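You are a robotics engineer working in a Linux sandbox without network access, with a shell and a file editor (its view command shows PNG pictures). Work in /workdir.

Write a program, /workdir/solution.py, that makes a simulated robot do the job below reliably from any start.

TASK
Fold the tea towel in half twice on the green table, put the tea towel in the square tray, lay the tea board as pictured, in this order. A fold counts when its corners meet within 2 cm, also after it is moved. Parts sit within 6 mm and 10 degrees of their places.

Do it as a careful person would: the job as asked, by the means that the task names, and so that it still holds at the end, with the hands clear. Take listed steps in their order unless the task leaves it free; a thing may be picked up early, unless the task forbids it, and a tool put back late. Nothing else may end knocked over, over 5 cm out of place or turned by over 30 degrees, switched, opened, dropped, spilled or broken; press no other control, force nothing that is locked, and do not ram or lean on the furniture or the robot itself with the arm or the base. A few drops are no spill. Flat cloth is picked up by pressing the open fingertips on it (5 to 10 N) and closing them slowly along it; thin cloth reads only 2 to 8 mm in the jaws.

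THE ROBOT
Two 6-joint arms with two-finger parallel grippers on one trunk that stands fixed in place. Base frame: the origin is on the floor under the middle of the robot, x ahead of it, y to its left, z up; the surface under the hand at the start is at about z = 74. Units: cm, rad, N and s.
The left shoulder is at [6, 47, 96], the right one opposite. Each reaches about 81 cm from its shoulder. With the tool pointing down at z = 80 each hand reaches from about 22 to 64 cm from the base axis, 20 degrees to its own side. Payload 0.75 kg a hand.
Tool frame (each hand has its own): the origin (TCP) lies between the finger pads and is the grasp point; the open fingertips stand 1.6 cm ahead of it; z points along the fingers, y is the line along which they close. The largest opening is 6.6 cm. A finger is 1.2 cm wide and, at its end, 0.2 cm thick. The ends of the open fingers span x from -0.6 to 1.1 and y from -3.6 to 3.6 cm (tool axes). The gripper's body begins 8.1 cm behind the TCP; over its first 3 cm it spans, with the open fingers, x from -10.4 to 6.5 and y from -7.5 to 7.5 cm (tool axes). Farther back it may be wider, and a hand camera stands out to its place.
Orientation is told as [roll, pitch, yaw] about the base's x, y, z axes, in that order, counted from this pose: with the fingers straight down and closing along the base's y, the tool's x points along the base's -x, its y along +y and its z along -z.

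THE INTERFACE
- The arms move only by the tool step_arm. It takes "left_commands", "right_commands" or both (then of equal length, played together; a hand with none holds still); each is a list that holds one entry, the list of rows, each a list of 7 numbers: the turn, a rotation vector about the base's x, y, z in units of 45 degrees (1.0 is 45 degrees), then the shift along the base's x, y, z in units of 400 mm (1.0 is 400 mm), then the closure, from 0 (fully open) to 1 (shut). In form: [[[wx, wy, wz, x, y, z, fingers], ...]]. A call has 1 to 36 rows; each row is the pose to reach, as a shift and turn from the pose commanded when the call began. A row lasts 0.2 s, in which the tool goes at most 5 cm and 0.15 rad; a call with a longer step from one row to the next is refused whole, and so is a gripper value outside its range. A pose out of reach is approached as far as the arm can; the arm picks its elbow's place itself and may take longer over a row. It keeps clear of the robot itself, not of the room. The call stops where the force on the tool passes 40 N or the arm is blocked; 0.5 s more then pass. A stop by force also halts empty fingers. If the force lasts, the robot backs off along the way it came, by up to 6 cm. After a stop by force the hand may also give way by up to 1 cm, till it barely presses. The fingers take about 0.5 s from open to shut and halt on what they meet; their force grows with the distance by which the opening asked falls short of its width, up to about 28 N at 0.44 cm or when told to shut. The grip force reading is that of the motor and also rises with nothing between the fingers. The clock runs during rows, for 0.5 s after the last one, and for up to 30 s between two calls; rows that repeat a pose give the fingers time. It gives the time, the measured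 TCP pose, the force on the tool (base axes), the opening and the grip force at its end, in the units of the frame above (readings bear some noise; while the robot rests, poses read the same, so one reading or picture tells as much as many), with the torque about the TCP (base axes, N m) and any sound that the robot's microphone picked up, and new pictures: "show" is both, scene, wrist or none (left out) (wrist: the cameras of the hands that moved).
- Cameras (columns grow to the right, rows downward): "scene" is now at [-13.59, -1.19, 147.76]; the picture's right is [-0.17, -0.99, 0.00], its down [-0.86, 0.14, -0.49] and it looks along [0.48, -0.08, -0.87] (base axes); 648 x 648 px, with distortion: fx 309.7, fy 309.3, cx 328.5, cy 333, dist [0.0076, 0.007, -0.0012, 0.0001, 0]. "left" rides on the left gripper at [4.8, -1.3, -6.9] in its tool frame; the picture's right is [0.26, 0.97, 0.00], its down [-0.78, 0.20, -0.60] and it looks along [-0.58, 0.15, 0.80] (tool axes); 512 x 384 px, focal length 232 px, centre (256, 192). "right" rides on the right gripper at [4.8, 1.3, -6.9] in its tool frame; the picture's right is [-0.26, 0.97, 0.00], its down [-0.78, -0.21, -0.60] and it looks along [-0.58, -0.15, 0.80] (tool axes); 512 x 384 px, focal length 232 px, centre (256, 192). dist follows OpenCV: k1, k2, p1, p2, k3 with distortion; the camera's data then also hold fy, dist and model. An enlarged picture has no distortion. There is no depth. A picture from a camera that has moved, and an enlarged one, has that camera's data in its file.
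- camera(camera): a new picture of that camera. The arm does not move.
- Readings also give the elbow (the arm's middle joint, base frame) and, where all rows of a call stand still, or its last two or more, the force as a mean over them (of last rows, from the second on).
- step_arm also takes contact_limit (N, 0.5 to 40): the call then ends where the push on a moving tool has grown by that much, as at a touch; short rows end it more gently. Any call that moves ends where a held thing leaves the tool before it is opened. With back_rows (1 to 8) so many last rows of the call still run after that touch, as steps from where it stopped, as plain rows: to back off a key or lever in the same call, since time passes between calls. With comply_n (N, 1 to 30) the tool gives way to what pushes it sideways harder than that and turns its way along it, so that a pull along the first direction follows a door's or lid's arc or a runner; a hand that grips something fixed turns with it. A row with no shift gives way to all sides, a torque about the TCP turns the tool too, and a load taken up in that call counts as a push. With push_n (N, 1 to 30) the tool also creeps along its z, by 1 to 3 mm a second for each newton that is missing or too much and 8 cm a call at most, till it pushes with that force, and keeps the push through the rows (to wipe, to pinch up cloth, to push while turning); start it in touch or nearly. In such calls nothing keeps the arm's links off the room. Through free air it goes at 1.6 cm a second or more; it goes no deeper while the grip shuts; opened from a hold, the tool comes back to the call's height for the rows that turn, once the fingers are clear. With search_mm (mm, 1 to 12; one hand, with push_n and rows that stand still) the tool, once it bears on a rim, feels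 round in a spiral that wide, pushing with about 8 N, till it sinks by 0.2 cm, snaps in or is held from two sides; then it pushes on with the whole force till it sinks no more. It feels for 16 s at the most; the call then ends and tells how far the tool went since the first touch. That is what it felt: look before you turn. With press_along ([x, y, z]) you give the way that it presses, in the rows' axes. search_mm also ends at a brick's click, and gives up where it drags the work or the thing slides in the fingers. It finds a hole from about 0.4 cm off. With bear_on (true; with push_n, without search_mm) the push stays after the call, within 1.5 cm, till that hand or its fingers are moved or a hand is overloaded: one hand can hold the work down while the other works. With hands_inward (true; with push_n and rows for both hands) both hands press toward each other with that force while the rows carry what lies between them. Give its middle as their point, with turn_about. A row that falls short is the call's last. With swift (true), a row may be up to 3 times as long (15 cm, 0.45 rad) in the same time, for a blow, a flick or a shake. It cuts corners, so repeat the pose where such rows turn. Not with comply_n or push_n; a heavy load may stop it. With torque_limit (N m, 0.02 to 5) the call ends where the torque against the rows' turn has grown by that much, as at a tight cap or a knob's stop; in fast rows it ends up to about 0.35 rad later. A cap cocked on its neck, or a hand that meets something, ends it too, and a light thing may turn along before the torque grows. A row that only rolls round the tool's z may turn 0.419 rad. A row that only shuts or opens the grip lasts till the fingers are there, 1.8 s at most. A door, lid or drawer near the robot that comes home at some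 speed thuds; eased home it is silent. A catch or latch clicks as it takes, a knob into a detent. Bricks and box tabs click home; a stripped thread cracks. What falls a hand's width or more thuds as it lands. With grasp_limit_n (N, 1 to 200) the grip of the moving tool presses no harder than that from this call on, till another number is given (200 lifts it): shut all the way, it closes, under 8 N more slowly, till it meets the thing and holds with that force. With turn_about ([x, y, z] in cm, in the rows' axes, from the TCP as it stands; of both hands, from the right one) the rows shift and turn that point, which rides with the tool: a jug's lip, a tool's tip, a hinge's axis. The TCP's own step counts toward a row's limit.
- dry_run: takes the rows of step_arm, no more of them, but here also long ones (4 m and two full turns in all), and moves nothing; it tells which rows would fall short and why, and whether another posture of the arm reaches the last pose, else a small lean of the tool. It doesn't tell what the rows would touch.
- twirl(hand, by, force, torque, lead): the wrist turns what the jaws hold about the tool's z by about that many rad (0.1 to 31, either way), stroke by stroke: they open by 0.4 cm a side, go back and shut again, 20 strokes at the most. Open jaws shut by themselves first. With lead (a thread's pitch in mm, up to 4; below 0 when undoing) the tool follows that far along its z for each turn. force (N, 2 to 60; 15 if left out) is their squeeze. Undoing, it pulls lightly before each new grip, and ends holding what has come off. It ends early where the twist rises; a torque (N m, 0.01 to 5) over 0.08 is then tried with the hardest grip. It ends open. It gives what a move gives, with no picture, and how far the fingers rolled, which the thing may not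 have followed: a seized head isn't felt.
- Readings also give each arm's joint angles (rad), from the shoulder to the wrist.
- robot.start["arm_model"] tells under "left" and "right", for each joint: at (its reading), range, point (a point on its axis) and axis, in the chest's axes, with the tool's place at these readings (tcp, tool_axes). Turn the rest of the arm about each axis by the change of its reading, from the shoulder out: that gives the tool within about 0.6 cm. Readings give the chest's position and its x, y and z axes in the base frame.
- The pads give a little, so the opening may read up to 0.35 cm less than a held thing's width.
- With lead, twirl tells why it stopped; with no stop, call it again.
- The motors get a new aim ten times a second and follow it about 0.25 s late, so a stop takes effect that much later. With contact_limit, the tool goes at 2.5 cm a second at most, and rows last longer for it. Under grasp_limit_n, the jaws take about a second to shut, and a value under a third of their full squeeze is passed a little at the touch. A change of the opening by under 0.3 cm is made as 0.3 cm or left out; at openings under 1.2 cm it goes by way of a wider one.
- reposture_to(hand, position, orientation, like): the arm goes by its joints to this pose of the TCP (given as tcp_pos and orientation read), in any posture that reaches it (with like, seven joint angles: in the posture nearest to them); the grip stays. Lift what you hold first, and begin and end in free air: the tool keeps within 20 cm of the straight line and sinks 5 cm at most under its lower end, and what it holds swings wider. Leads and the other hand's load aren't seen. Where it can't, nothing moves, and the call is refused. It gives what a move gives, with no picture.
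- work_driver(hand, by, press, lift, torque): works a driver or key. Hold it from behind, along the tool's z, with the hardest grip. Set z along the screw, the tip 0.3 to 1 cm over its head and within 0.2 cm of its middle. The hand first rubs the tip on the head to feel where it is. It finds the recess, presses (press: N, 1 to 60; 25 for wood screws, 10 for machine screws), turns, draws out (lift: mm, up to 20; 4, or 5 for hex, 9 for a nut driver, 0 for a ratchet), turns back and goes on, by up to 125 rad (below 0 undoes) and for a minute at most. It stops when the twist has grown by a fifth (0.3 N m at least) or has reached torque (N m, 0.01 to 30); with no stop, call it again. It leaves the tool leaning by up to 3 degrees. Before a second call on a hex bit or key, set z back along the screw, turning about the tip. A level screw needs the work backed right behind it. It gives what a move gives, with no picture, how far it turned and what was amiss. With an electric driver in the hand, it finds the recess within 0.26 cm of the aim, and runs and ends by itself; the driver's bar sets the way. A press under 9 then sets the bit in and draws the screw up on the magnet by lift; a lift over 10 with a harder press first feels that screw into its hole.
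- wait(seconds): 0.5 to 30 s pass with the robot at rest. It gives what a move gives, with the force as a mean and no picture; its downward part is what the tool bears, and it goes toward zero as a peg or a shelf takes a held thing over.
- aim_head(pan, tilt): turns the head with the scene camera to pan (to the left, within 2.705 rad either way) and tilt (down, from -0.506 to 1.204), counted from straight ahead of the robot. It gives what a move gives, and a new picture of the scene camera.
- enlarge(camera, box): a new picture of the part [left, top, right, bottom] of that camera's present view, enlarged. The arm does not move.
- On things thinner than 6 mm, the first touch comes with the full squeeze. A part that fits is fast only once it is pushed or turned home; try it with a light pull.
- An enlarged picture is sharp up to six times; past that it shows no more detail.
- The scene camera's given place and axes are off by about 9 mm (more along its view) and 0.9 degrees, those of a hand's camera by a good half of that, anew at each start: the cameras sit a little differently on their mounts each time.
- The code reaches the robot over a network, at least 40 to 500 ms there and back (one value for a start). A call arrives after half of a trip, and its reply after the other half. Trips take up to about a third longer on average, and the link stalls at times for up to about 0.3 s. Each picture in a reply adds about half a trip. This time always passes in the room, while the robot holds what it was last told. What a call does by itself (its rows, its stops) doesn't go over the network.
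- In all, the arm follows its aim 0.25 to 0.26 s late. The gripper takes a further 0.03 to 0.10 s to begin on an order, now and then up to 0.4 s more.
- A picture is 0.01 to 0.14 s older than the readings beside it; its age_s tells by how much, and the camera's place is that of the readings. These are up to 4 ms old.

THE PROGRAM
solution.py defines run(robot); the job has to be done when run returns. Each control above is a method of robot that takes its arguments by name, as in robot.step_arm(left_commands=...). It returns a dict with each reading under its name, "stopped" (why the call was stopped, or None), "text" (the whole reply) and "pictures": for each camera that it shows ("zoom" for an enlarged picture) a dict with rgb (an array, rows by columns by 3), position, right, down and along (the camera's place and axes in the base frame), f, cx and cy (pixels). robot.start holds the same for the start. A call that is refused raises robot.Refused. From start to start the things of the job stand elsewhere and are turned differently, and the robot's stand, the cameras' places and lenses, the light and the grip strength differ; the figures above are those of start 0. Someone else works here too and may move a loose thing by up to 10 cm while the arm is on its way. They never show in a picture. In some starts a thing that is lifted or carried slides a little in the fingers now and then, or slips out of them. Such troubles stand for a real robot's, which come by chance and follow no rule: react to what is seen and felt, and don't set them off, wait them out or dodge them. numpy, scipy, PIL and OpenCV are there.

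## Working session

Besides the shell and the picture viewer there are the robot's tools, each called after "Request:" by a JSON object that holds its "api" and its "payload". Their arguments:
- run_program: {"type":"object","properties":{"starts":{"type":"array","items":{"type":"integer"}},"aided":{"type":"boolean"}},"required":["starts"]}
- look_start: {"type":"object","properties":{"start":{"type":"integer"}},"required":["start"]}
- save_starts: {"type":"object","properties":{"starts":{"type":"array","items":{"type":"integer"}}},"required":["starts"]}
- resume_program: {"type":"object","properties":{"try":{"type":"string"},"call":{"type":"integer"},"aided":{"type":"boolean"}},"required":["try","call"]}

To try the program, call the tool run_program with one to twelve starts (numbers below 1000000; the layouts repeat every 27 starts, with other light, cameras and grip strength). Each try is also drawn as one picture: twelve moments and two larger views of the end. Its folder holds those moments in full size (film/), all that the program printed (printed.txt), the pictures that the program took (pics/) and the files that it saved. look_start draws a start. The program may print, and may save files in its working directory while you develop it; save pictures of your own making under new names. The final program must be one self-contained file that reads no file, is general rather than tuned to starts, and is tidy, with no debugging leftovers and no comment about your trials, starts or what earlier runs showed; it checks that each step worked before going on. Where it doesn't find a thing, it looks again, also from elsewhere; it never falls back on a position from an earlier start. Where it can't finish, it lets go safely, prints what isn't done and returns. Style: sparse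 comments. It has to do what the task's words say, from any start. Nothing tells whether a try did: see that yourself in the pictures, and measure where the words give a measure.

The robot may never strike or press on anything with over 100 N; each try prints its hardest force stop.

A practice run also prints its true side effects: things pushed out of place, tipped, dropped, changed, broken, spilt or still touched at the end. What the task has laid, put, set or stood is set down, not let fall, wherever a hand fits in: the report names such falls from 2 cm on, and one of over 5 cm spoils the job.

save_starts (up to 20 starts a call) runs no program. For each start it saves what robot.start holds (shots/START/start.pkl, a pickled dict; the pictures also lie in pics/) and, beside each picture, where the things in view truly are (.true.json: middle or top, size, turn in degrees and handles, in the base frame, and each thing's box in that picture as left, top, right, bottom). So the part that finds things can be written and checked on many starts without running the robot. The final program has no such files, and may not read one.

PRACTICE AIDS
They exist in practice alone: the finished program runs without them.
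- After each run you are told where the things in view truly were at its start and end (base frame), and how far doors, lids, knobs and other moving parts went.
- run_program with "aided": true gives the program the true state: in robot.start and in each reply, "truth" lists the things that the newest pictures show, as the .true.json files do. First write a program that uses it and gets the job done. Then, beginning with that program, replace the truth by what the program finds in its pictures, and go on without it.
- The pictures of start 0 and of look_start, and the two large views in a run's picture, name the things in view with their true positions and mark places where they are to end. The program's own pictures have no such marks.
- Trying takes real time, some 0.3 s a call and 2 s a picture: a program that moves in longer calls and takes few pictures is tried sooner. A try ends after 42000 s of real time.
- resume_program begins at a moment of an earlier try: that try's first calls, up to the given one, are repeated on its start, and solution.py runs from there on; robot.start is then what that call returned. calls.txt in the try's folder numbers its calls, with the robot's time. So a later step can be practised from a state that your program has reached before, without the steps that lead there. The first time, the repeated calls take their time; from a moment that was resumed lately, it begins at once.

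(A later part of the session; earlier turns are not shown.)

```bash
cd /workdir && sed -n 1,222p src/f_hands.py
```

```text
# ---------------------------------------------------------------- moving the tea things

CRUISE = TABLE + 13.5
LOOK_BACK = 6.5


def other(hand):
    return HANDS[1 - HANDS.index(hand)]


def sits(thing, place):
    return (norm(thing.foot - place.foot) < thing.kind.play and thing.tilt < 0.06
            and abs(wrap(thing.yaw - place.yaw)) < 0.125)


class Porter:
    """Picks up the tea things and sets them down."""

    def __init__(self, rig, scene):
        self.rig, self.scene = rig, scene
        self.lost = {kind: np.zeros((len(LEANS), 1)) for kind in KINDS}
        self.pulls = 0

    def options(self, thing, place, room=None):
        """Grasp costs for a thing as if it stood at a place."""
        under = [laid for laid in self.scene.laid if norm((laid.foot - place.foot)[:2]) < 1.5]
        room = room or Room(self.scene.heights([thing, *under]))
        return {hand: grasp_costs(hand, place, room) + self.lost[thing.kind] for hand in HANDS}

    def free_spots(self, thing, cost, count):
        """The best places for a thing on the bare table, by a map of costs."""
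        span = thing.kind.span
        gap = MAP.distance_to(self.scene.heights([thing]) > TABLE) - span
        cost = cost + 4 * np.maximum(2.6 - gap, 0) ** 2
        cost[(gap < 1.4) | (MAP.distance_to(~self.scene.ground) < thing.kind.radius + 2.8)] = np.inf
        for _ in range(count):
            if cost.min() == np.inf:
                return
            xy = MAP.peak(-cost)
            yield Thing(thing.kind, at(xy, TABLE), thing.yaw)
            cost[norm(MAP.xy - xy) < 3.5] = np.inf

    def stepping_stones(self, thing, taking, setting):
        """Stops on the table on the way to a place, each with the cost of the whole way and the plan to get there."""
        room = Room(self.scene.heights([thing]))
        takers = [hand for hand in HANDS if np.isfinite(taking[hand]).any()]
        if not takers:
            return
        far = [np.min([norm(MAP.xy - SHOULDER[hand][:2]) for hand in hands], 0) for hands in (takers, ["right"])]
        cost = sum(np.abs(np.clip(reach, 40, 54) - reach) for reach in far) + 0.05 * norm(MAP.xy - thing.foot[:2])
        for spot in self.free_spots(thing, cost, 10):
            there = self.options(thing, spot, room)
            for steps in range(0, len(YAWS), 2) if thing.kind is POT else [0]:
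                turned = {hand: np.roll(costs, -steps, 1) for hand, costs in there.items()}
                first, second = best_plan(thing.kind, taking, turned), best_plan(thing.kind, turned, setting)
                stop = Thing(thing.kind, spot.foot, spot.yaw + YAWS[steps])
                yield first.cost + second.cost + 0.03 * norm(spot.foot - thing.foot) + 1.0, stop, first

    def workable(self, thing, place, plan):
        return plan.cost < np.inf and all(strain(plan.hand, position, axes) < 1.1
                                          for position, axes, _ in carry_route(self.scene, thing, place, plan))

    def next_leg(self, thing, place):
        """Where a thing goes next on its way to a place, and by which plan; None if there is no way."""
        taking = self.options(thing, thing)
        setting = {hand: costs + 3.5 * (LEANS[:, None] > 0.45) for hand, costs in self.options(thing, place).items()}
        direct = best_plan(thing.kind, taking, setting)
        if direct.cost < 3.5 and self.workable(thing, place, direct):
            return place, direct
        legs = [(direct.cost, place, direct), *self.stepping_stones(thing, taking, setting)]
        for cost, stop, plan in sorted(legs, key=lambda leg: leg[0])[:60]:
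            if cost < np.inf and self.workable(thing, stop, plan):
                return stop, plan
        return None

    def fly(self, hand, position, axes, opening):
        """Bring an empty hand to a pose from above, with the other hand out of the way."""
        rig = self.rig
        if norm(rig.position(other(hand)) - PARK[other(hand)]) > 5:
            rig.park([other(hand)])
        here, top = rig.position(hand), max(CRUISE, position[2] + 1.5)
        way = [(at(here, top), None, None)] if here[2] < top - 1 else []
        rig.move({hand: way + [(at(position, top), axes, opening), (position, None, None)]})

    def observe(self, hand, thing):
        """A thing as the hand's camera sees it near where it should be, or None."""
        kind = thing.kind
        view = self.rig.look(hand, thing.foot + kind.to_rim, kind.radius + 2.0)
        if kind is LID and sample(view.tones["clay"], view.project(thing.foot + at(1.9 * CIRCLE, 0.8))[None]).mean() < 0.55:
            return None
        foot, proof = fit_rims(view, kind, thing.foot, 1.2)
        centre, slope, better = fit_pose(view, kind, thing.foot, 1.2)
        if better > max(proof + 0.09, 0.7):
            if norm(slope) < 0.06 and (centre - kind.to_rim - thing.foot)[2] < 0.35:
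                centre = view.on_plane(view.project(centre), (thing.foot + kind.to_rim)[2])
            return replace(thing, foot=centre - kind.to_rim, proof=better, tilt=norm(slope))
        return replace(thing, foot=foot, proof=proof, tilt=0.0) if proof > 0.55 else None

    def approach(self, hand, position, axes, back, entry, tolerance):
        """Come to a pose against the direction back, lined up before the last stretch, the entry."""
        rig = self.rig
        for attempt in range(3):
            for gap in (1.3, 0.7, 0.3):
                if rig.go(hand, position + (entry + gap) * back, axes, rows=2, speed=2.0):
                    return False
                error = rig.position(hand) - position - (entry + gap) * back
                lined_up = norm(np.cross(error, back)) < tolerance * (1 + attempt / 2 + (gap < 0.5) / 2)
                if lined_up and gap < 1 and abs(error @ back) < 0.25:
                    break
            if lined_up:
                break
            rig.go(hand, position + (entry + 2.2) * back, axes)
        else:
            return False
        for gap in (entry / 2, 0.0) if entry > 2 else (0.0,):
            if rig.go(hand, position + gap * back, axes, rows=2, speed=0.7):
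                return False
        if (rig.position(hand) - position) @ back > 0.15:
            rig.go(hand, position, axes)
        return abs((rig.position(hand) - position) @ back) < 0.45

    def let_go(self, hand, hold):
        position, axes = self.rig.pose(hand)
        self.rig.move({hand: [(None, None, hold.jaws(0.6))] * 2 + [
            (position - 2 * axes[:, 2], None, None), (position - LOOK_BACK * axes[:, 2], None, hold.jaws())]}, rows=2)

    def bears(self, hand, hold):
        """Whether the fingers still meet something."""
        return self.rig.opening(hand) < hold.width + 1.35 if hold is POT_MOUTH else self.rig.opening(hand) > 0.12

    def take(self, thing, plan):
        rig, hand, kind, hold = self.rig, plan.hand, thing.kind, thing.kind.hold(plan.lean)
        yaw = thing.yaw + plan.taking
        position, axes = grasp_pose(thing, plan.lean, yaw)
        self.fly(hand, position - LOOK_BACK * axes[:, 2], axes, hold.jaws())
        seen = self.observe(hand, thing)
        if seen is None:
            return False
        thing.foot = seen.foot
        position, axes = grasp_pose(thing, plan.lean, yaw)
        entry = kind.height - hold.height + hold.depth + kind.radius * np.sin(plan.lean) / 2
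        if self.approach(hand, position, axes, -axes[:, 2], entry, 0.2):
            rig.move({hand: [(None, None, hold.width + 1.5 if hold is POT_MOUTH else 0.0)] * 2},
                     grasp_limit_n=200 if kind is POT else 20)
            if self.bears(hand, hold) and -0.75 < rig.opening(hand) - hold.width < (0.9 if kind is POT else 0.45):
                return True
        self.lost[kind][LEANS == plan.lean] += 0.7
        self.let_go(hand, hold)
        return False

    def in_hand(self, hand, kind, foot):
        """Where a held thing's foot really is, given where it should be, and the turn that would level it."""
        view = self.rig.look(hand, foot + kind.to_rim, kind.rims[0][0] + 1.2)
        centre, slope, proof = fit_pose(view, kind, foot, 0.7)
        level = turn(at(left_of(slope), 0.0) * (norm(slope) > (0.05 if proof > 0.75 else 0.09)))
        return (centre - level.T @ kind.to_rim, level) if proof > 0.38 else (foot, np.eye(3))

    def travel(self, hand, hold, route):
        """Follow a route with a thing in the hand, on from where a stop comes; tells whether the thing got through."""
        for _ in range(3):
            stopped = self.rig.move({hand: route[:1] + route}, speed=3.4)
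            if not stopped or not self.bears(hand, hold):
                break
            route = route[np.argmin([norm(position - self.rig.position(hand)) for position, _, _ in route]):]
        return not stopped and self.bears(hand, hold)

    def set_down(self, hand, place, hold, axes, offset):
        """See how a held thing sits in the fingers and lower it into its place."""
        rig, kind = self.rig, place.kind
        seated = place.foot[2] > TABLE
        entry, drop = kind.sink * seated, 0.6 * (kind is INFUSER and seated)
        for attempt in range(3):
            if attempt:
                rig.go(hand, place.foot + (entry + 2.2) * UP - axes @ offset, axes)
            position, held = rig.pose(hand)
            foot, level = self.in_hand(hand, kind, position + held @ offset)
            offset, axes = held.T @ (foot - position), level @ held if np.trace(level) < 3 else axes
            if self.approach(hand, place.foot + drop * UP - axes @ offset, axes, UP, entry - drop, 0.12 if seated else 0.6):
                return True
            if not self.bears(hand, hold):
                break
        return False

    def carry(self, thing, place, plan):
        """Take a thing to a place; tells whether it was let go there."""
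        rig, hand, kind, hold = self.rig, plan.hand, thing.kind, thing.kind.hold(plan.lean)
        if not self.take(thing, plan):
            return False
        position, axes = rig.pose(hand)
        offset = axes.T @ (thing.foot - position)
        goal, axes = grasp_pose(place, plan.lean, place.yaw + plan.setting)
        offset[1] = axes[:, 1] @ (place.foot - goal)
        route = carry_route(self.scene, thing, place, plan)
        hover = goal + (kind.sink * (place.foot[2] > TABLE) + 2.2) * UP
        route += [(at(hover, max(hover[2] + 0.8, route[-1][0][2])), None, None), (hover, None, None)]
        arrived = self.travel(hand, hold, route)
        if not (arrived and self.set_down(hand, place, hold, axes, offset)):
            self.lost[kind][LEANS == plan.lean] += 0.7
            if self.bears(hand, hold):
                foot = rig.position(hand) + rig.axes(hand) @ offset
                floor = place.foot[2] if arrived else self.scene.floor(foot)
                rig.go(hand, rig.position(hand) - (foot[2] - floor) * UP, speed=0.5, contact_limit=12)
        self.let_go(hand, hold)
        if arrived:
            thing.foot, thing.yaw = place.foot, place.yaw
        return arrived

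    def heading_of(self, pot):
        self.rig.park()
        view = self.rig.look("scene", pot.foot + 3 * UP, 11)
        return pot_yaw(view, fit_rims(view, POT, pot.foot, 0.8)[0])

    def bring(self, thing, place):
        """Carry a thing to a place, by stops on the table if need be."""
        for _ in range(4):
            leg = self.next_leg(thing, place)
            if leg is None or not self.carry(thing, *leg) or leg[0] is place:
                return
            if thing.kind is POT:
                thing.yaw = self.heading_of(thing)
```

```bash
cd /workdir; ls; wc -l src/*.py; cat build.sh
```

```text
L.py
all27.py
all27.txt
an60.py
body.py
body2.py
body3.py
build.sh
calfit.py
calmod.py
calmod2.py
calplan.py
calrep.py
col.py
cv.py
d1.py
d10.py
d11.py
d12.py
d13.py
d14.py
d15.py
d16.py
d17.py
d18.py
d2.py
d3.py
d4.py
d5.py
d6.py
d7.py
d8.py
d9.py
data
det.py
dry.py
dry2.py
ed.py
exp
f1log.py
f2.sh
f2abs.py
f2log.py
fake.py
ff.py
fl.py
fr.py
fz.py
kin.py
kinfit.py
last.sh
lay.py
lg.sh
log.txt
mont.py
names.py
obs.pkl
off.py
p.py
pick.py
pics
plans.py
potp.py
prof.py
r.sh
runs
sc.py
seq.py
sh.py
shots
show_truth.py
sight.pkl
slots
solution.py
sq.py
src
src_078
src_079
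start0
sv.py
t.py
tl.py
tp.py
tp2.py
tp3.py
tp4.py
tv.py
var.txt
vis.py
wl.py
wm.py
wm2.py
wm3.py
zones.py
zz.py
   462 src/a_core.py
   195 src/b_board.py
   175 src/c_things.py
   188 src/d_scene.py
   169 src/e_porter.py
   382 src/f_hands.py
   208 src/g_cloth.py
   897 src/h_folder.py
    41 src/i_main.py
  2717 total
#!/bin/bash
# build.sh            -> final; build.sh exp/eN.py -> with dev hooks
cd /workdir
if [ -z "$1" ]; then cat src/*.py > solution.py; else cat src/*.py exp/dev.py "$@" > solution.py; fi
python3 -c "import ast;ast.parse(open('solution.py').read())"
```

```bash
cd /workdir; sed -n 1,450p src/h_folder.py
```

```text
# ---------------------------------------------------------------- handling the towel

PAD = np.array([0.5, 0.0, TIP])
SIDE = {"left": 1, "right": -1}
AHEAD = np.array([1.0, 0.0])
PRESSING = {"press_along": [0, 0, -1]}
PITCHES = np.radians([0, 12, 22, 30, 36, 42, 48, 54, -12, -22, -30])
DRIFT = 0.6
INSET = 3.6
V = {"narrow": 4.9, "depth": 2.0, "apart": 0.5, "bias": 0.6, "narrow2": 4.6, "depth2": 2.4, "square": 1}
RIDGE_INSET, FLAP, TRAY_FLAP = 1.9, 2.8, 5.3
SCOOP_ROLL, SCOOP_JAWS = 1.45, 3.8
SCOOP_PITCHES = {0.75: 0.0, 0.7: 0.1, 0.65: 0.2, 0.85: 0.4, 0.6: 0.8, 0.55: 1.6, 0.5: 3.0}
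# The steps of turning an end over, as (part of the way, height, pitch, roll), and changes to them with their costs.
TURN = np.array([[0.08, 2.8, 0.78, 1.6], [0.28, 6.5, 1.05, 2.2], [0.48, 9.9, 1.2, 3.1], [0.68, 9.2, 1.2, 3.7],
                 [0.87, 6.0, 1.0, 4.0], [0.96, 3.4, 0.85, 4.15], [1.0, 1.6, 0.78, 4.2]])
DODGES = sorted((1.5 * rise + 4 * abs(pitch) - 4 * roll, (0, rise, pitch, roll))
                for rise, pitch, roll in product((0, 0.8, 1.6), (0, -0.1, 0.1, -0.2, 0.2, -0.35), (0, -0.3)))
TWIST = 1.9


def touching(point, axes):
    return point - axes @ PAD, axes


def holding(hand, xy, height, yaw, lean=np.zeros(2)):
    """The pose with the fingertips at a point, leant along a vector and as much farther out as the reach needs."""
    point = at(xy, TABLE + height)
    leans = lean + np.arange(0, 1.3, 0.01)[:, None] * heading(bearing(hand, point))
    fingers = at(unit(leans) * np.sin(norm(leans))[:, None], -np.cos(norm(leans)))
    stretch = norm(point - (HAND_LENGTH + TIP) * fingers - SHOULDER[hand])
    lean = leans[np.argmin(np.maximum(stretch - 2 * norm(leans), 56.6))]
    return touching(point, tool(yaw, norm(lean), angle_of(lean)))


def clamping(xy, height, yaw, pitch, roll):
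    """The pose with the shut fingertips at a point, pointing along the yaw and rolled about themselves."""
    axes = tool(yaw, pitch, yaw) @ rz(roll)
    return at(xy, TABLE + height) - TIP * axes[:, 2], axes


def hand_gap(step):
    left, right = (position + gripper_points(4.0)[0] @ axes.T for position, axes in step.values())
    return cdist(left, right).min()


def inward_lean(span):
    """How far two hands have to lean toward each other to pinch a span apart without touching."""
    return np.clip(1.0 - 0.034 * span, 0.25, 0.75)


def blend(first, last, part):
    return first + part * (last - first)


def cheapest(ways):
    """Of ways that begin with their cost, the first that costs least."""
    return min(ways, key=lambda way: way[0])


def folded(middle, length):
    """The corners of the folded towel lying straight ahead: near left, near right, far right, far left."""
    return middle + SQUARE[[1, 2, 3, 0]] * [length, TOWEL / 2]


def mirrored(point, corners):
    """Where a point near the near end comes to lie when that end is laid on the far one."""
    near_left, near_right, far_right, far_left = corners
    near, far = unit(near_right - near_left), unit(far_right - far_left)
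    return far_left + ((point - near_left) @ near) * far - ((point - near_left) @ left_of(near)) * left_of(far)


def turning(hand, grip, start, corners, steps):
    """The poses of a hand that turns the near end over like a page; it comes down farther out, its other side up."""
    end = mirrored(start, corners) + [-V["bias"], SIDE[hand] * V["apart"]]
    spin = wrap(angle_of(mirrored(start + heading(grip.yaw), corners) - mirrored(start, corners)) - grip.yaw)
    return [clamping(blend(start, end, part), height, grip.yaw + spin * part, pitch, -SIDE[hand] * roll)
            for part, height, pitch, roll in steps]


def headroom(swept):
    """How tall a thing may be at each place of the table while the hands go through some poses."""
    points = np.vstack([position + gripper_points(SCOOP_JAWS)[0] @ axes.T for position, axes in swept])
    lowest = np.full(MAP.shape, 99, np.float32)
    np.minimum.at(lowest, MAP.index(points), points[:, 2] - TABLE - 1.3)
    return cv2.erode(lowest, disc(2.4 / MAP.step))


@dataclass
class Grip:
    """A place to pinch the cloth. The fingers close across the yaw and lean along it."""
    xy: np.ndarray
    yaw: float
    pitch: float = 0.0
    tilt: float = 0.0
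    floor: float = TABLE
    roll: float = 0.0

    def pose(self, height=0.0):
        axes = turn(self.tilt * at(heading(self.yaw), 0.0)) @ tool(self.yaw, self.pitch, self.yaw) @ rz(self.roll)
        return touching(at(self.xy, self.floor + height + 0.6 * abs(np.sin(self.pitch))), axes)

    @property
    def lean(self):
        return self.pitch * heading(self.yaw)

    def moved(self, shift):
        return replace(self, xy=self.xy + shift)

    def inside(self, hand, depth):
        """The place of a finger in the arch that this grip has raised, some way inside the border."""
        return self.xy + (depth - RIDGE_INSET) * heading(self.yaw) - 0.2 * SIDE[hand] * left_of(heading(self.yaw))

    def scooping(self, hand, depth, width):
        """This grip rolled over its far finger, which then lies on the table in line with the arch."""
        rolled = replace(self, roll=-SIDE[hand] * SCOOP_ROLL)
        middle = at(self.inside(hand, depth), TABLE - 0.3) + rolled.pose()[1] @ (PAD - [0, SIDE[hand] * width / 2, TIP])
        return replace(rolled, xy=middle[:2], floor=middle[2])


@dataclass
class Page:
    """A hand's part in the second fold: its grips that gather, enter and clamp, and its steps that turn the end over."""
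    gather: Grip
    entry: Grip
    end: Grip
    steps: np.ndarray

    def sweep(self, hand, corners):
        scoops = [grip.scooping(hand, depth, SCOOP_JAWS).pose() for grip, depth in ((self.entry, -1.5), (self.entry, 2), (self.end, 2))]
        return [self.gather.pose(), *scoops, *turning(hand, self.end, self.end.xy, corners, self.steps)]


def poses(grips, height=0.0):
    return {hand: grip.pose(height) for hand, grip in grips.items()}


def together(left, right, gap=2.8):
    """Join the costed grips of two hands into pairs that keep clear of each other, the best first."""
    pairs = sorted(((a + b, {"left": one, "right": two}) for a, one in left for b, two in right), key=lambda pair: pair[0])
    return (pair for pair in pairs if hand_gap(poses(pair[1])) > gap)


class Folder:
    """Spreads the towel, folds it twice and lays it in the tray."""

    def __init__(self, rig, scene, porter):
        self.rig, self.scene, self.porter = rig, scene, porter
        self.place = scene.folding_place()
        self.map_room(scene.loose)
        self.strip, self.square, swept = self.plan_places()
        elbow_room = np.array([self.place[0] - 7, max(self.place[1], -5), 0])
        bare = within(at(self.place, 0.0), FOLDING_SIZE, MAP.xy) | within(elbow_room, np.array([22, 30]), MAP.xy)
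        self.headroom = np.where(bare, 0, headroom(swept))

    def plan_places(self):
        """Where the towel lies best when folded once and twice, and the poses that the hands go through there."""
        grid = Grid((self.edge + TOWEL / 2 + 0.5, self.place[1] - 8), (self.place[0] + 2, self.place[1] + 11), 1.25)
        costs = np.array([[min(self.plan_turning(folded(xy, TOWEL))[0] + self.crowding(at(xy, 0.0), (TOWEL - 1, TOWEL / 2 - 1)), 30)
                           for xy in row] for row in grid.xy])
        costs += ndimage.gaussian_filter(costs, 1.0, mode="constant", cval=15)
        strip = grid.peak(-costs - 0.3 * norm(grid.xy - self.place + [2.3, 0]))
        squares = strip + TOWEL / 4 * AHEAD + Grid((-12, -6), (1, 7), 3).xy.reshape(-1, 2)
        square = min(squares, key=lambda xy: 0.3 * norm(xy - strip - TOWEL / 4 * AHEAD) + self.crowding(at(xy, 0.0), (TOWEL / 2,) * 2)
                     + sum(min(self.plan_taking(folded(xy + [1, miss], TOWEL / 2))[0], 15) for miss in (-1.5, 1.5)))
        pages, (_, grip, helper) = self.plan_turning(folded(strip, TOWEL))[1], self.plan_taking(folded(square, TOWEL / 2))
        if not (pages and helper):
            raise Trouble("there is no room to fold the towel")
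        swept = [pose for hand in HANDS for pose in pages[hand].sweep(hand, folded(strip, TOWEL))]
        return strip, square, swept + [helper.pose(), *(grip.scooping("left", depth, SCOOP_JAWS).pose() for depth in (-1.5, 2))]

    def prepare(self):
        """Look over the table, clear the folding place and see how the towel lies."""
        self.scene.survey()
        self.porter.clear(self.headroom)
        self.map_room()
        if not self.scene.towel.any():
            raise Trouble("the towel is not in sight")
        outline = MAP.outline(self.scene.towel)
        return self.look(outline, floor=self.scene.floor(outline.mean(0)))

    def map_room(self, without=()):
        heights = self.scene.heights(without, towel=0)
        self.room = Room(heights)
        self.free = MAP.distance_to((heights > TABLE) | ~self.scene.ground)
        self.edge = self.scene.front_edge(self.place[1])

    def crowding(self, place, size):
        """What it costs to let the towel cover a rectangle that comes near other things or the table's edge."""
        return 8 * max(0, 1.5 - self.free[within(place, np.array(size), MAP.xy)].min()) ** 2

    def look(self, points, margin=3.0, floor=TABLE):
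        view = self.rig.look("scene", at(points, floor), margin)
        middle = (np.min(points, 0) + np.max(points, 0)) / 2
        return Cloth(view, middle, floor, grown(self.scene.pixels_of_things(view), 3), self.scene.ground)

    def effort(self, steps, opening=4.0, apart=2.4, twist=1.0):
        """What a series of poses of one or both hands costs; infinite if one is blocked or out of reach."""
        worst = max(strain(hand, *pose, twist) for step in steps for hand, pose in step.items())
        if worst > 1:
            return np.inf
        spare = min(self.room.spare(*pose, opening) for step in steps for pose in step.values())
        gap = min(hand_gap(step) for step in steps) if len(steps[0]) == 2 else np.inf
        if spare < 0.1 or gap < apart:
            return np.inf
        return 1.5 * worst ** 2 + 3 * max(0, 1 - spare) + 0.5 * max(0, 4 - gap)

    def grips_at(self, hand, xy, yaw, turns=(0.0,), pitches=PITCHES, tilt=0.0, floor=TABLE):
        """The ways to pinch at a point with their costs, the best first."""
        grips = [(Grip(xy, yaw + turned, pitch, tilt, floor), 1.5 * abs(turned) + abs(pitch)) for turned in turns for pitch in pitches]
        ways = [(cost + self.effort([{hand: grip.pose()}]), grip) for grip, cost in grips]
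        return sorted((way for way in ways if way[0] < np.inf), key=lambda way: way[0])

    def follow(self, steps, **options):
        """Go through poses; tells whether that went undisturbed."""
        return not self.rig.move({hand: [(*step[hand], None) for step in steps] for hand in steps[0]}, **options)

    def lift(self, steps):
        """Go through poses after a pinch. The first one takes the pressure off, so that the others are met."""
        return self.follow(steps[:1], speed=1.5) and self.follow(steps[1:], speed=2.5, spin=0.09)

    def tips(self, hand):
        position, axes = self.rig.pose(hand)
        return position + axes @ PAD

    def holds(self, hand):
        return self.rig.closure[hand] == 1 and 0.08 < self.rig.opening(hand) < 2.0

    def hover(self, grips, width):
        near = all(norm(self.rig.position(hand) - grip.pose()[0]) < 8 for hand, grip in grips.items())
        self.rig.move({hand: [(*grip.pose(height), width) for height in (15, 4)[near:]] for hand, grip in grips.items()})

    def press(self, grips, push):
        """Bring the fingertips down on the cloth; tells whether nothing was in the way."""
        aims = {hand: replace(grip, xy=grip.xy - DRIFT * heading(bearing(hand, grip.xy))) for hand, grip in grips.items()}
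        if not all(self.follow([poses(aims, height)], rows=2) for height in (2, 0.7)):
            return False
        self.rig.move({hand: [(None, None, None)] for hand in grips}, rows=5, push_n=push, **PRESSING)
        return all(self.tips(hand)[2] < grip.floor + 2.6 for hand, grip in grips.items())

    def press_true(self, grips, push):
        """Press on the cloth, again with a better aim if the fingertips came down beside their places."""
        rig, aims = self.rig, dict(grips)
        for left in (2, 1, 0):
            if not self.press(aims, push):
                return False
            misses = {hand: self.tips(hand)[:2] - grips[hand].xy for hand in aims}
            aims = {hand: replace(aim, xy=aim.xy - 0.8 * misses[hand]) for hand, aim in aims.items()
                    if np.hypot(misses[hand] @ left_of(heading(aim.yaw)), 0.5 * misses[hand] @ heading(aim.yaw)) > 0.22}
            if not aims or not left:
                return True
            self.follow([{hand: (rig.position(hand) + 3 * UP, rig.axes(hand)) for hand in aims}], rows=2)

    def gather(self, grips, narrow):
        """Press the open fingertips on the cloth and close them part way; gives the grips on the arch that this raises."""
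        rig = self.rig
        self.hover(grips, JAW)
        if not self.press_true(grips, 6.0):
            return None
        before = {hand: self.tips(hand)[:2] for hand in grips}
        rig.move({hand: [(None, None, narrow)] for hand in grips}, rows=5, push_n=6.0, grasp_limit_n=200, **PRESSING)
        return {hand: replace(grip, xy=grip.xy + self.tips(hand)[:2] - before[hand]) for hand, grip in grips.items()}

    def pinch(self, grips, width, least=0.08, attempts=3):
        """Press the open fingertips on the cloth and close them, till they hold at least some thickness."""
        rig = self.rig
        self.hover(grips, width)
        empty = grips
        for attempt in range(attempts):
            if not self.press(empty, 6.0 + attempt):
                return False
            for _ in range(3):
                if not rig.move({hand: [(None, None, 0.0)] for hand in empty}, rows=int(2 + 1.2 * width), push_n=6.0 + attempt, grasp_limit_n=200, **PRESSING):
                    break
            empty = {hand: grip for hand, grip in empty.items() if not self.holds(hand) or rig.opening(hand) < least}
            if not empty:
                break
            rig.move({hand: [(rig.position(hand) + 3 * UP, None, None), (None, None, width + 0.4 * (attempt + 1))]
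                      for hand in empty}, rows=2)
        return not empty

    def release(self, hands, width=3.0, sweep=np.zeros(2)):
        """Open the fingers, moving by sweep meanwhile, and take the hands away."""
        rig = self.rig
        dips = {hand: width / 2 * abs(rig.axes(hand)[2, 1]) for hand in hands}
        rig.move({hand: [(rig.position(hand) + at(sweep, dips[hand]), None, width)] for hand in hands}, rows=4)
        self.leave(hands)

    def unpinch(self, sweep):
        """Open the fingers while they press on the cloth and sweep on, which irons out what they held."""
        rig = self.rig
        ends = {hand: rig.position(hand) + at(sweep, 0.0) for hand in HANDS}
        low = [hand for hand in HANDS if self.tips(hand)[2] < TABLE + 2
               and self.room.spare(ends[hand] - (self.tips(hand)[2] - TABLE - 0.5) * UP, rig.axes(hand), 4.0) > 0.3]
        if len(low) < 2:
            rig.move({hand: [(None, None, 3.0)] for hand in HANDS if hand not in low}, rows=4)
        if low:
            rig.move({hand: [(None, None, None)] for hand in low}, rows=4, push_n=3.0, **PRESSING)
            rig.move({hand: [(ends[hand] + (rig.position(hand) - ends[hand]) * UP, None, 4.0)] for hand in low},
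                     rows=6, push_n=3.0, **PRESSING)
        self.leave(HANDS)

    def leave(self, hands):
        rig = self.rig
        rig.move({hand: [(rig.position(hand) + 3 * UP - 3 * rig.axes(hand)[:, 2], None, None)] for hand in hands}, rows=2)
        rig.park()

    def put_down(self):
        """Lay down whatever the hands still hold, on the folding place."""
        rig = self.rig
        hands = [hand for hand in HANDS if self.holds(hand)]
        if len(hands) == 1 and self.tips(hands[0])[2] > TABLE + 8:
            rig.park([other(hands[0])])
            return self.trail(hands[0])
        if hands:
            rig.move({hand: [(rig.position(hand) - max(self.tips(hand)[2] - TABLE - 2, 0) * UP, None, None)]
                      for hand in hands}, speed=2.5)
        return self.release(HANDS)

    # ------------------------------------------------------------ spreading

    def fetch(self, cloth):
        """Press on the crumpled towel and slide it to where both hands reach all round it."""
        goal = np.array([self.place[0] + 1, np.clip(0, self.place[1] - 5, self.place[1] + 5)])
        ways = [(cost + self.effort([{hand: replace(grip, xy=goal).pose()}]), hand, grip) for hand in HANDS
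                for cost, grip in self.grips_at(hand, cloth.middle, bearing(hand, cloth.middle), (0.0, -0.3, 0.3))[:4]]
        cost, hand, grip = min(ways, key=lambda way: way[0], default=(np.inf,) * 3)
        if cost == np.inf or norm(goal - cloth.middle) < 4:
            return False
        self.hover({hand: grip}, JAW)
        if self.press({hand: grip}, 3.0):
            self.rig.go(hand, at(goal - cloth.middle, 0.0) + self.rig.position(hand), speed=1.0, push_n=3.0, **PRESSING)
        self.leave([hand])
        return True

    def trail(self, hand):
        """Let the towel hang from one hand and draw it out across the folding place."""
        yaw = bearing(hand, self.place)
        lift = [{hand: holding(hand, blend(self.tips(hand)[:2], self.place, 0.7), 33, yaw)}]
        strokes = [[{hand: holding(hand, self.place + along * direction, height, yaw)}
                    for along, height in ((-12, 38), (-12, 38), (-9, 29), (-1, 19), (7, 9), (11, 4), (11, 1.5))]
                   for direction in heading(np.arange(0.4, 6.3, np.pi / 4))]
        if self.follow(lift, speed=3):
            self.follow(min(strokes, key=self.effort), speed=2.2)
        self.release([hand])

    def spread_by_one(self, cloth, attempt):
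        """Draw the towel out by a corner, or by what looks most like one."""
        ways = []
        for index, bend, match in cloth.tips:
            xy = cloth.outline[index] + (4.5 if match > 0.9 else 2.5) * left_of(cloth.tangents[index])
            for hand in HANDS:
                for cost, grip in self.grips_at(hand, xy, bearing(hand, xy), (0.0, -0.6, 0.6))[:1]:
                    ways.append((0.1 * cost - match - 0.1 * bend - 0.3 * (match > 0.9), hand, grip))
        if not ways:
            raise Trouble("the towel is out of reach")
        _, hand, grip = sorted(ways, key=lambda way: way[0])[attempt % 3 % len(ways)]
        if self.pinch({hand: grip}, 3.6):
            above = holding(hand, blend(grip.xy, cloth.middle, 0.6), 18, grip.yaw, grip.lean)
            self.follow([{hand: grip.pose(4)}, {hand: above}], speed=2.5)
        self.put_down()

    def hanging(self, ahead, height, span, tilt=0.0):
        """Both hands holding the towel across the folding place, some way ahead of its middle."""
        return {hand: holding(hand, self.place + [ahead, side * span / 2], height, -side * np.pi / 2,
                              [tilt, -side * inward_lean(span)]) for hand, side in SIDE.items()}

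    def lifting(self, grips, middle):
        """From the pinches up to where the towel hangs free, across the folding place."""
        centre = (grips["left"].xy + grips["right"].xy) / 2
        chord = grips["left"].xy - grips["right"].xy
        span, spin = norm(chord) - 0.6, wrap(np.pi / 2 - angle_of(chord))
        steps = [poses(grips, 3)]
        for xy, height, part in ((blend(centre, middle, 0.3), 10, 0.05), (blend(centre, middle, 0.7), 18, 0.2),
                                 (blend(middle, self.place, 0.2), 24, 0.4), (blend(middle, self.place, 0.5), 28, 0.6),
                                 (blend(middle, self.place, 0.8), 30, 0.8), (self.place, 30, 1.0)):
            across = heading(angle_of(chord) + part * spin)
            steps.append({})
            for hand, side in SIDE.items():
                grip = grips[hand]
                yaw = grip.yaw + part * (spin + wrap(-side * np.pi / 2 - spin - grip.yaw))
                lean = blend(grip.lean, -side * inward_lean(span) * across, min(1, 2 * part))
                steps[-1][hand] = holding(hand, xy + side * span / 2 * across, height, yaw, lean)
        return steps

    def raised(self, step):
        """A step with each hand lifted a little where it would touch something."""
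        rises = np.arange(0, 3.6, 0.5)
        return {hand: (position + next((rise for rise in rises if self.room.spare(position + rise * UP, axes, 3.0) > 0.3), 0) * UP, axes)
                for hand, (position, axes) in step.items()}

    def laying(self, span, sense):
        """The cost and the poses of a stroke that lays the hanging towel down, as long as the hands reach.

        Coming down, the hands point onward and go back a little, so that the hem does not get under the towel.
        """
        drop = TOWEL - INSET - 1.7
        parts = np.array([0, 0, 0.04, 0.17, 0.35, 0.58, 0.78, 0.9, 1.03, 1.02, 0.96])
        heights = (drop + 5, drop + 5, drop + 2.8, drop, drop - 3.7, drop - 8.2, 10.5, 7.5, 4.2, 2.2, 0.9)
        tilts = sense * np.array([0, 0, 0, 0, 0, 0.15, 0.35, 0.55, 0.7, 0.65, 0.1])
        edge = self.edge - self.place[0]
        ends = sense * np.array([-17, 9.3])
        best = np.inf, None
        for shift, share in product((0, 1.5, 3, 4.5, 7, 10), (1.0, 0.5)):
            first, last = np.maximum(ends - shift, np.minimum(ends, edge + (0.5 if sense > 0 else 8.5)))
            level = [self.hanging(ahead, height, span, tilt)
                     for ahead, height, tilt in zip(blend(first, last, parts), heights, share * tilts)]
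            steps = list(map(self.raised, level))
            cost = self.effort(steps, 3.0) + 0.2 * shift + 0.6 * (np.ptp(ends) - abs(last - first)) + 3 * (1 - share)
            cost += 0.6 * sum(steps[-1][hand][0][2] - level[-1][hand][0][2] for hand in HANDS)
            best = (cost, steps) if cost < best[0] else best
            if best[0] < 0.2 * shift + 1.5:
                break
        return best

    def plan_spreading(self, cloth, flip=False, crosswise=0.0):
        """The best way to lift the towel with both hands: the grips, the sense of the stroke, whether it is taut."""
        @cache
        def ways(hand, index, sector):
            xy = cloth.outline[index] + INSET * left_of(cloth.tangents[index])
            return self.grips_at(hand, xy, sector * 0.05, (0.0, -0.25, 0.25, -0.5, 0.5))[:16]

        strokes = {sense: self.laying(18.0, sense)[0] + 2.5 * (sense < 0) for sense in (1, -1)}
        best, plan = -np.inf, None
        for worth, first, second, taut in islice(cloth.pairs(crosswise), 120):
            if worth < best + 2:
                break
            along = angle_of(cloth.outline[second] - cloth.outline[first])
            yaws = along + np.clip(wrap(angle_of(cloth.tangents[[first, second]]) - along), -0.5, 0.5) + [0, np.pi]
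            for side, hands in ((1, HANDS[::-1]), (-1, HANDS)):
                if side * np.sin(along) < -0.35:
                    continue
                sense = -side if flip else side
                choices = {hand: ways(hand, index, round(yaw / 0.05)) for hand, index, yaw in zip(hands, (first, second), yaws)}
                for cost, grips in islice(together(**choices), 3):
                    cost += self.effort(self.lifting(grips, cloth.middle), 0.5) + strokes[sense] - min(strokes.values())
                    if worth - cost > best:
                        best, plan = worth - cost, (grips, sense, taut)
        return plan

    def span(self):
        return norm(self.tips("left") - self.tips("right"))

    def stretch(self):
        """Draw the hands apart till the cloth between them holds them back."""
        span = self.span()
        while span < 23 and all(map(self.holds, HANDS)):
            before = span
```

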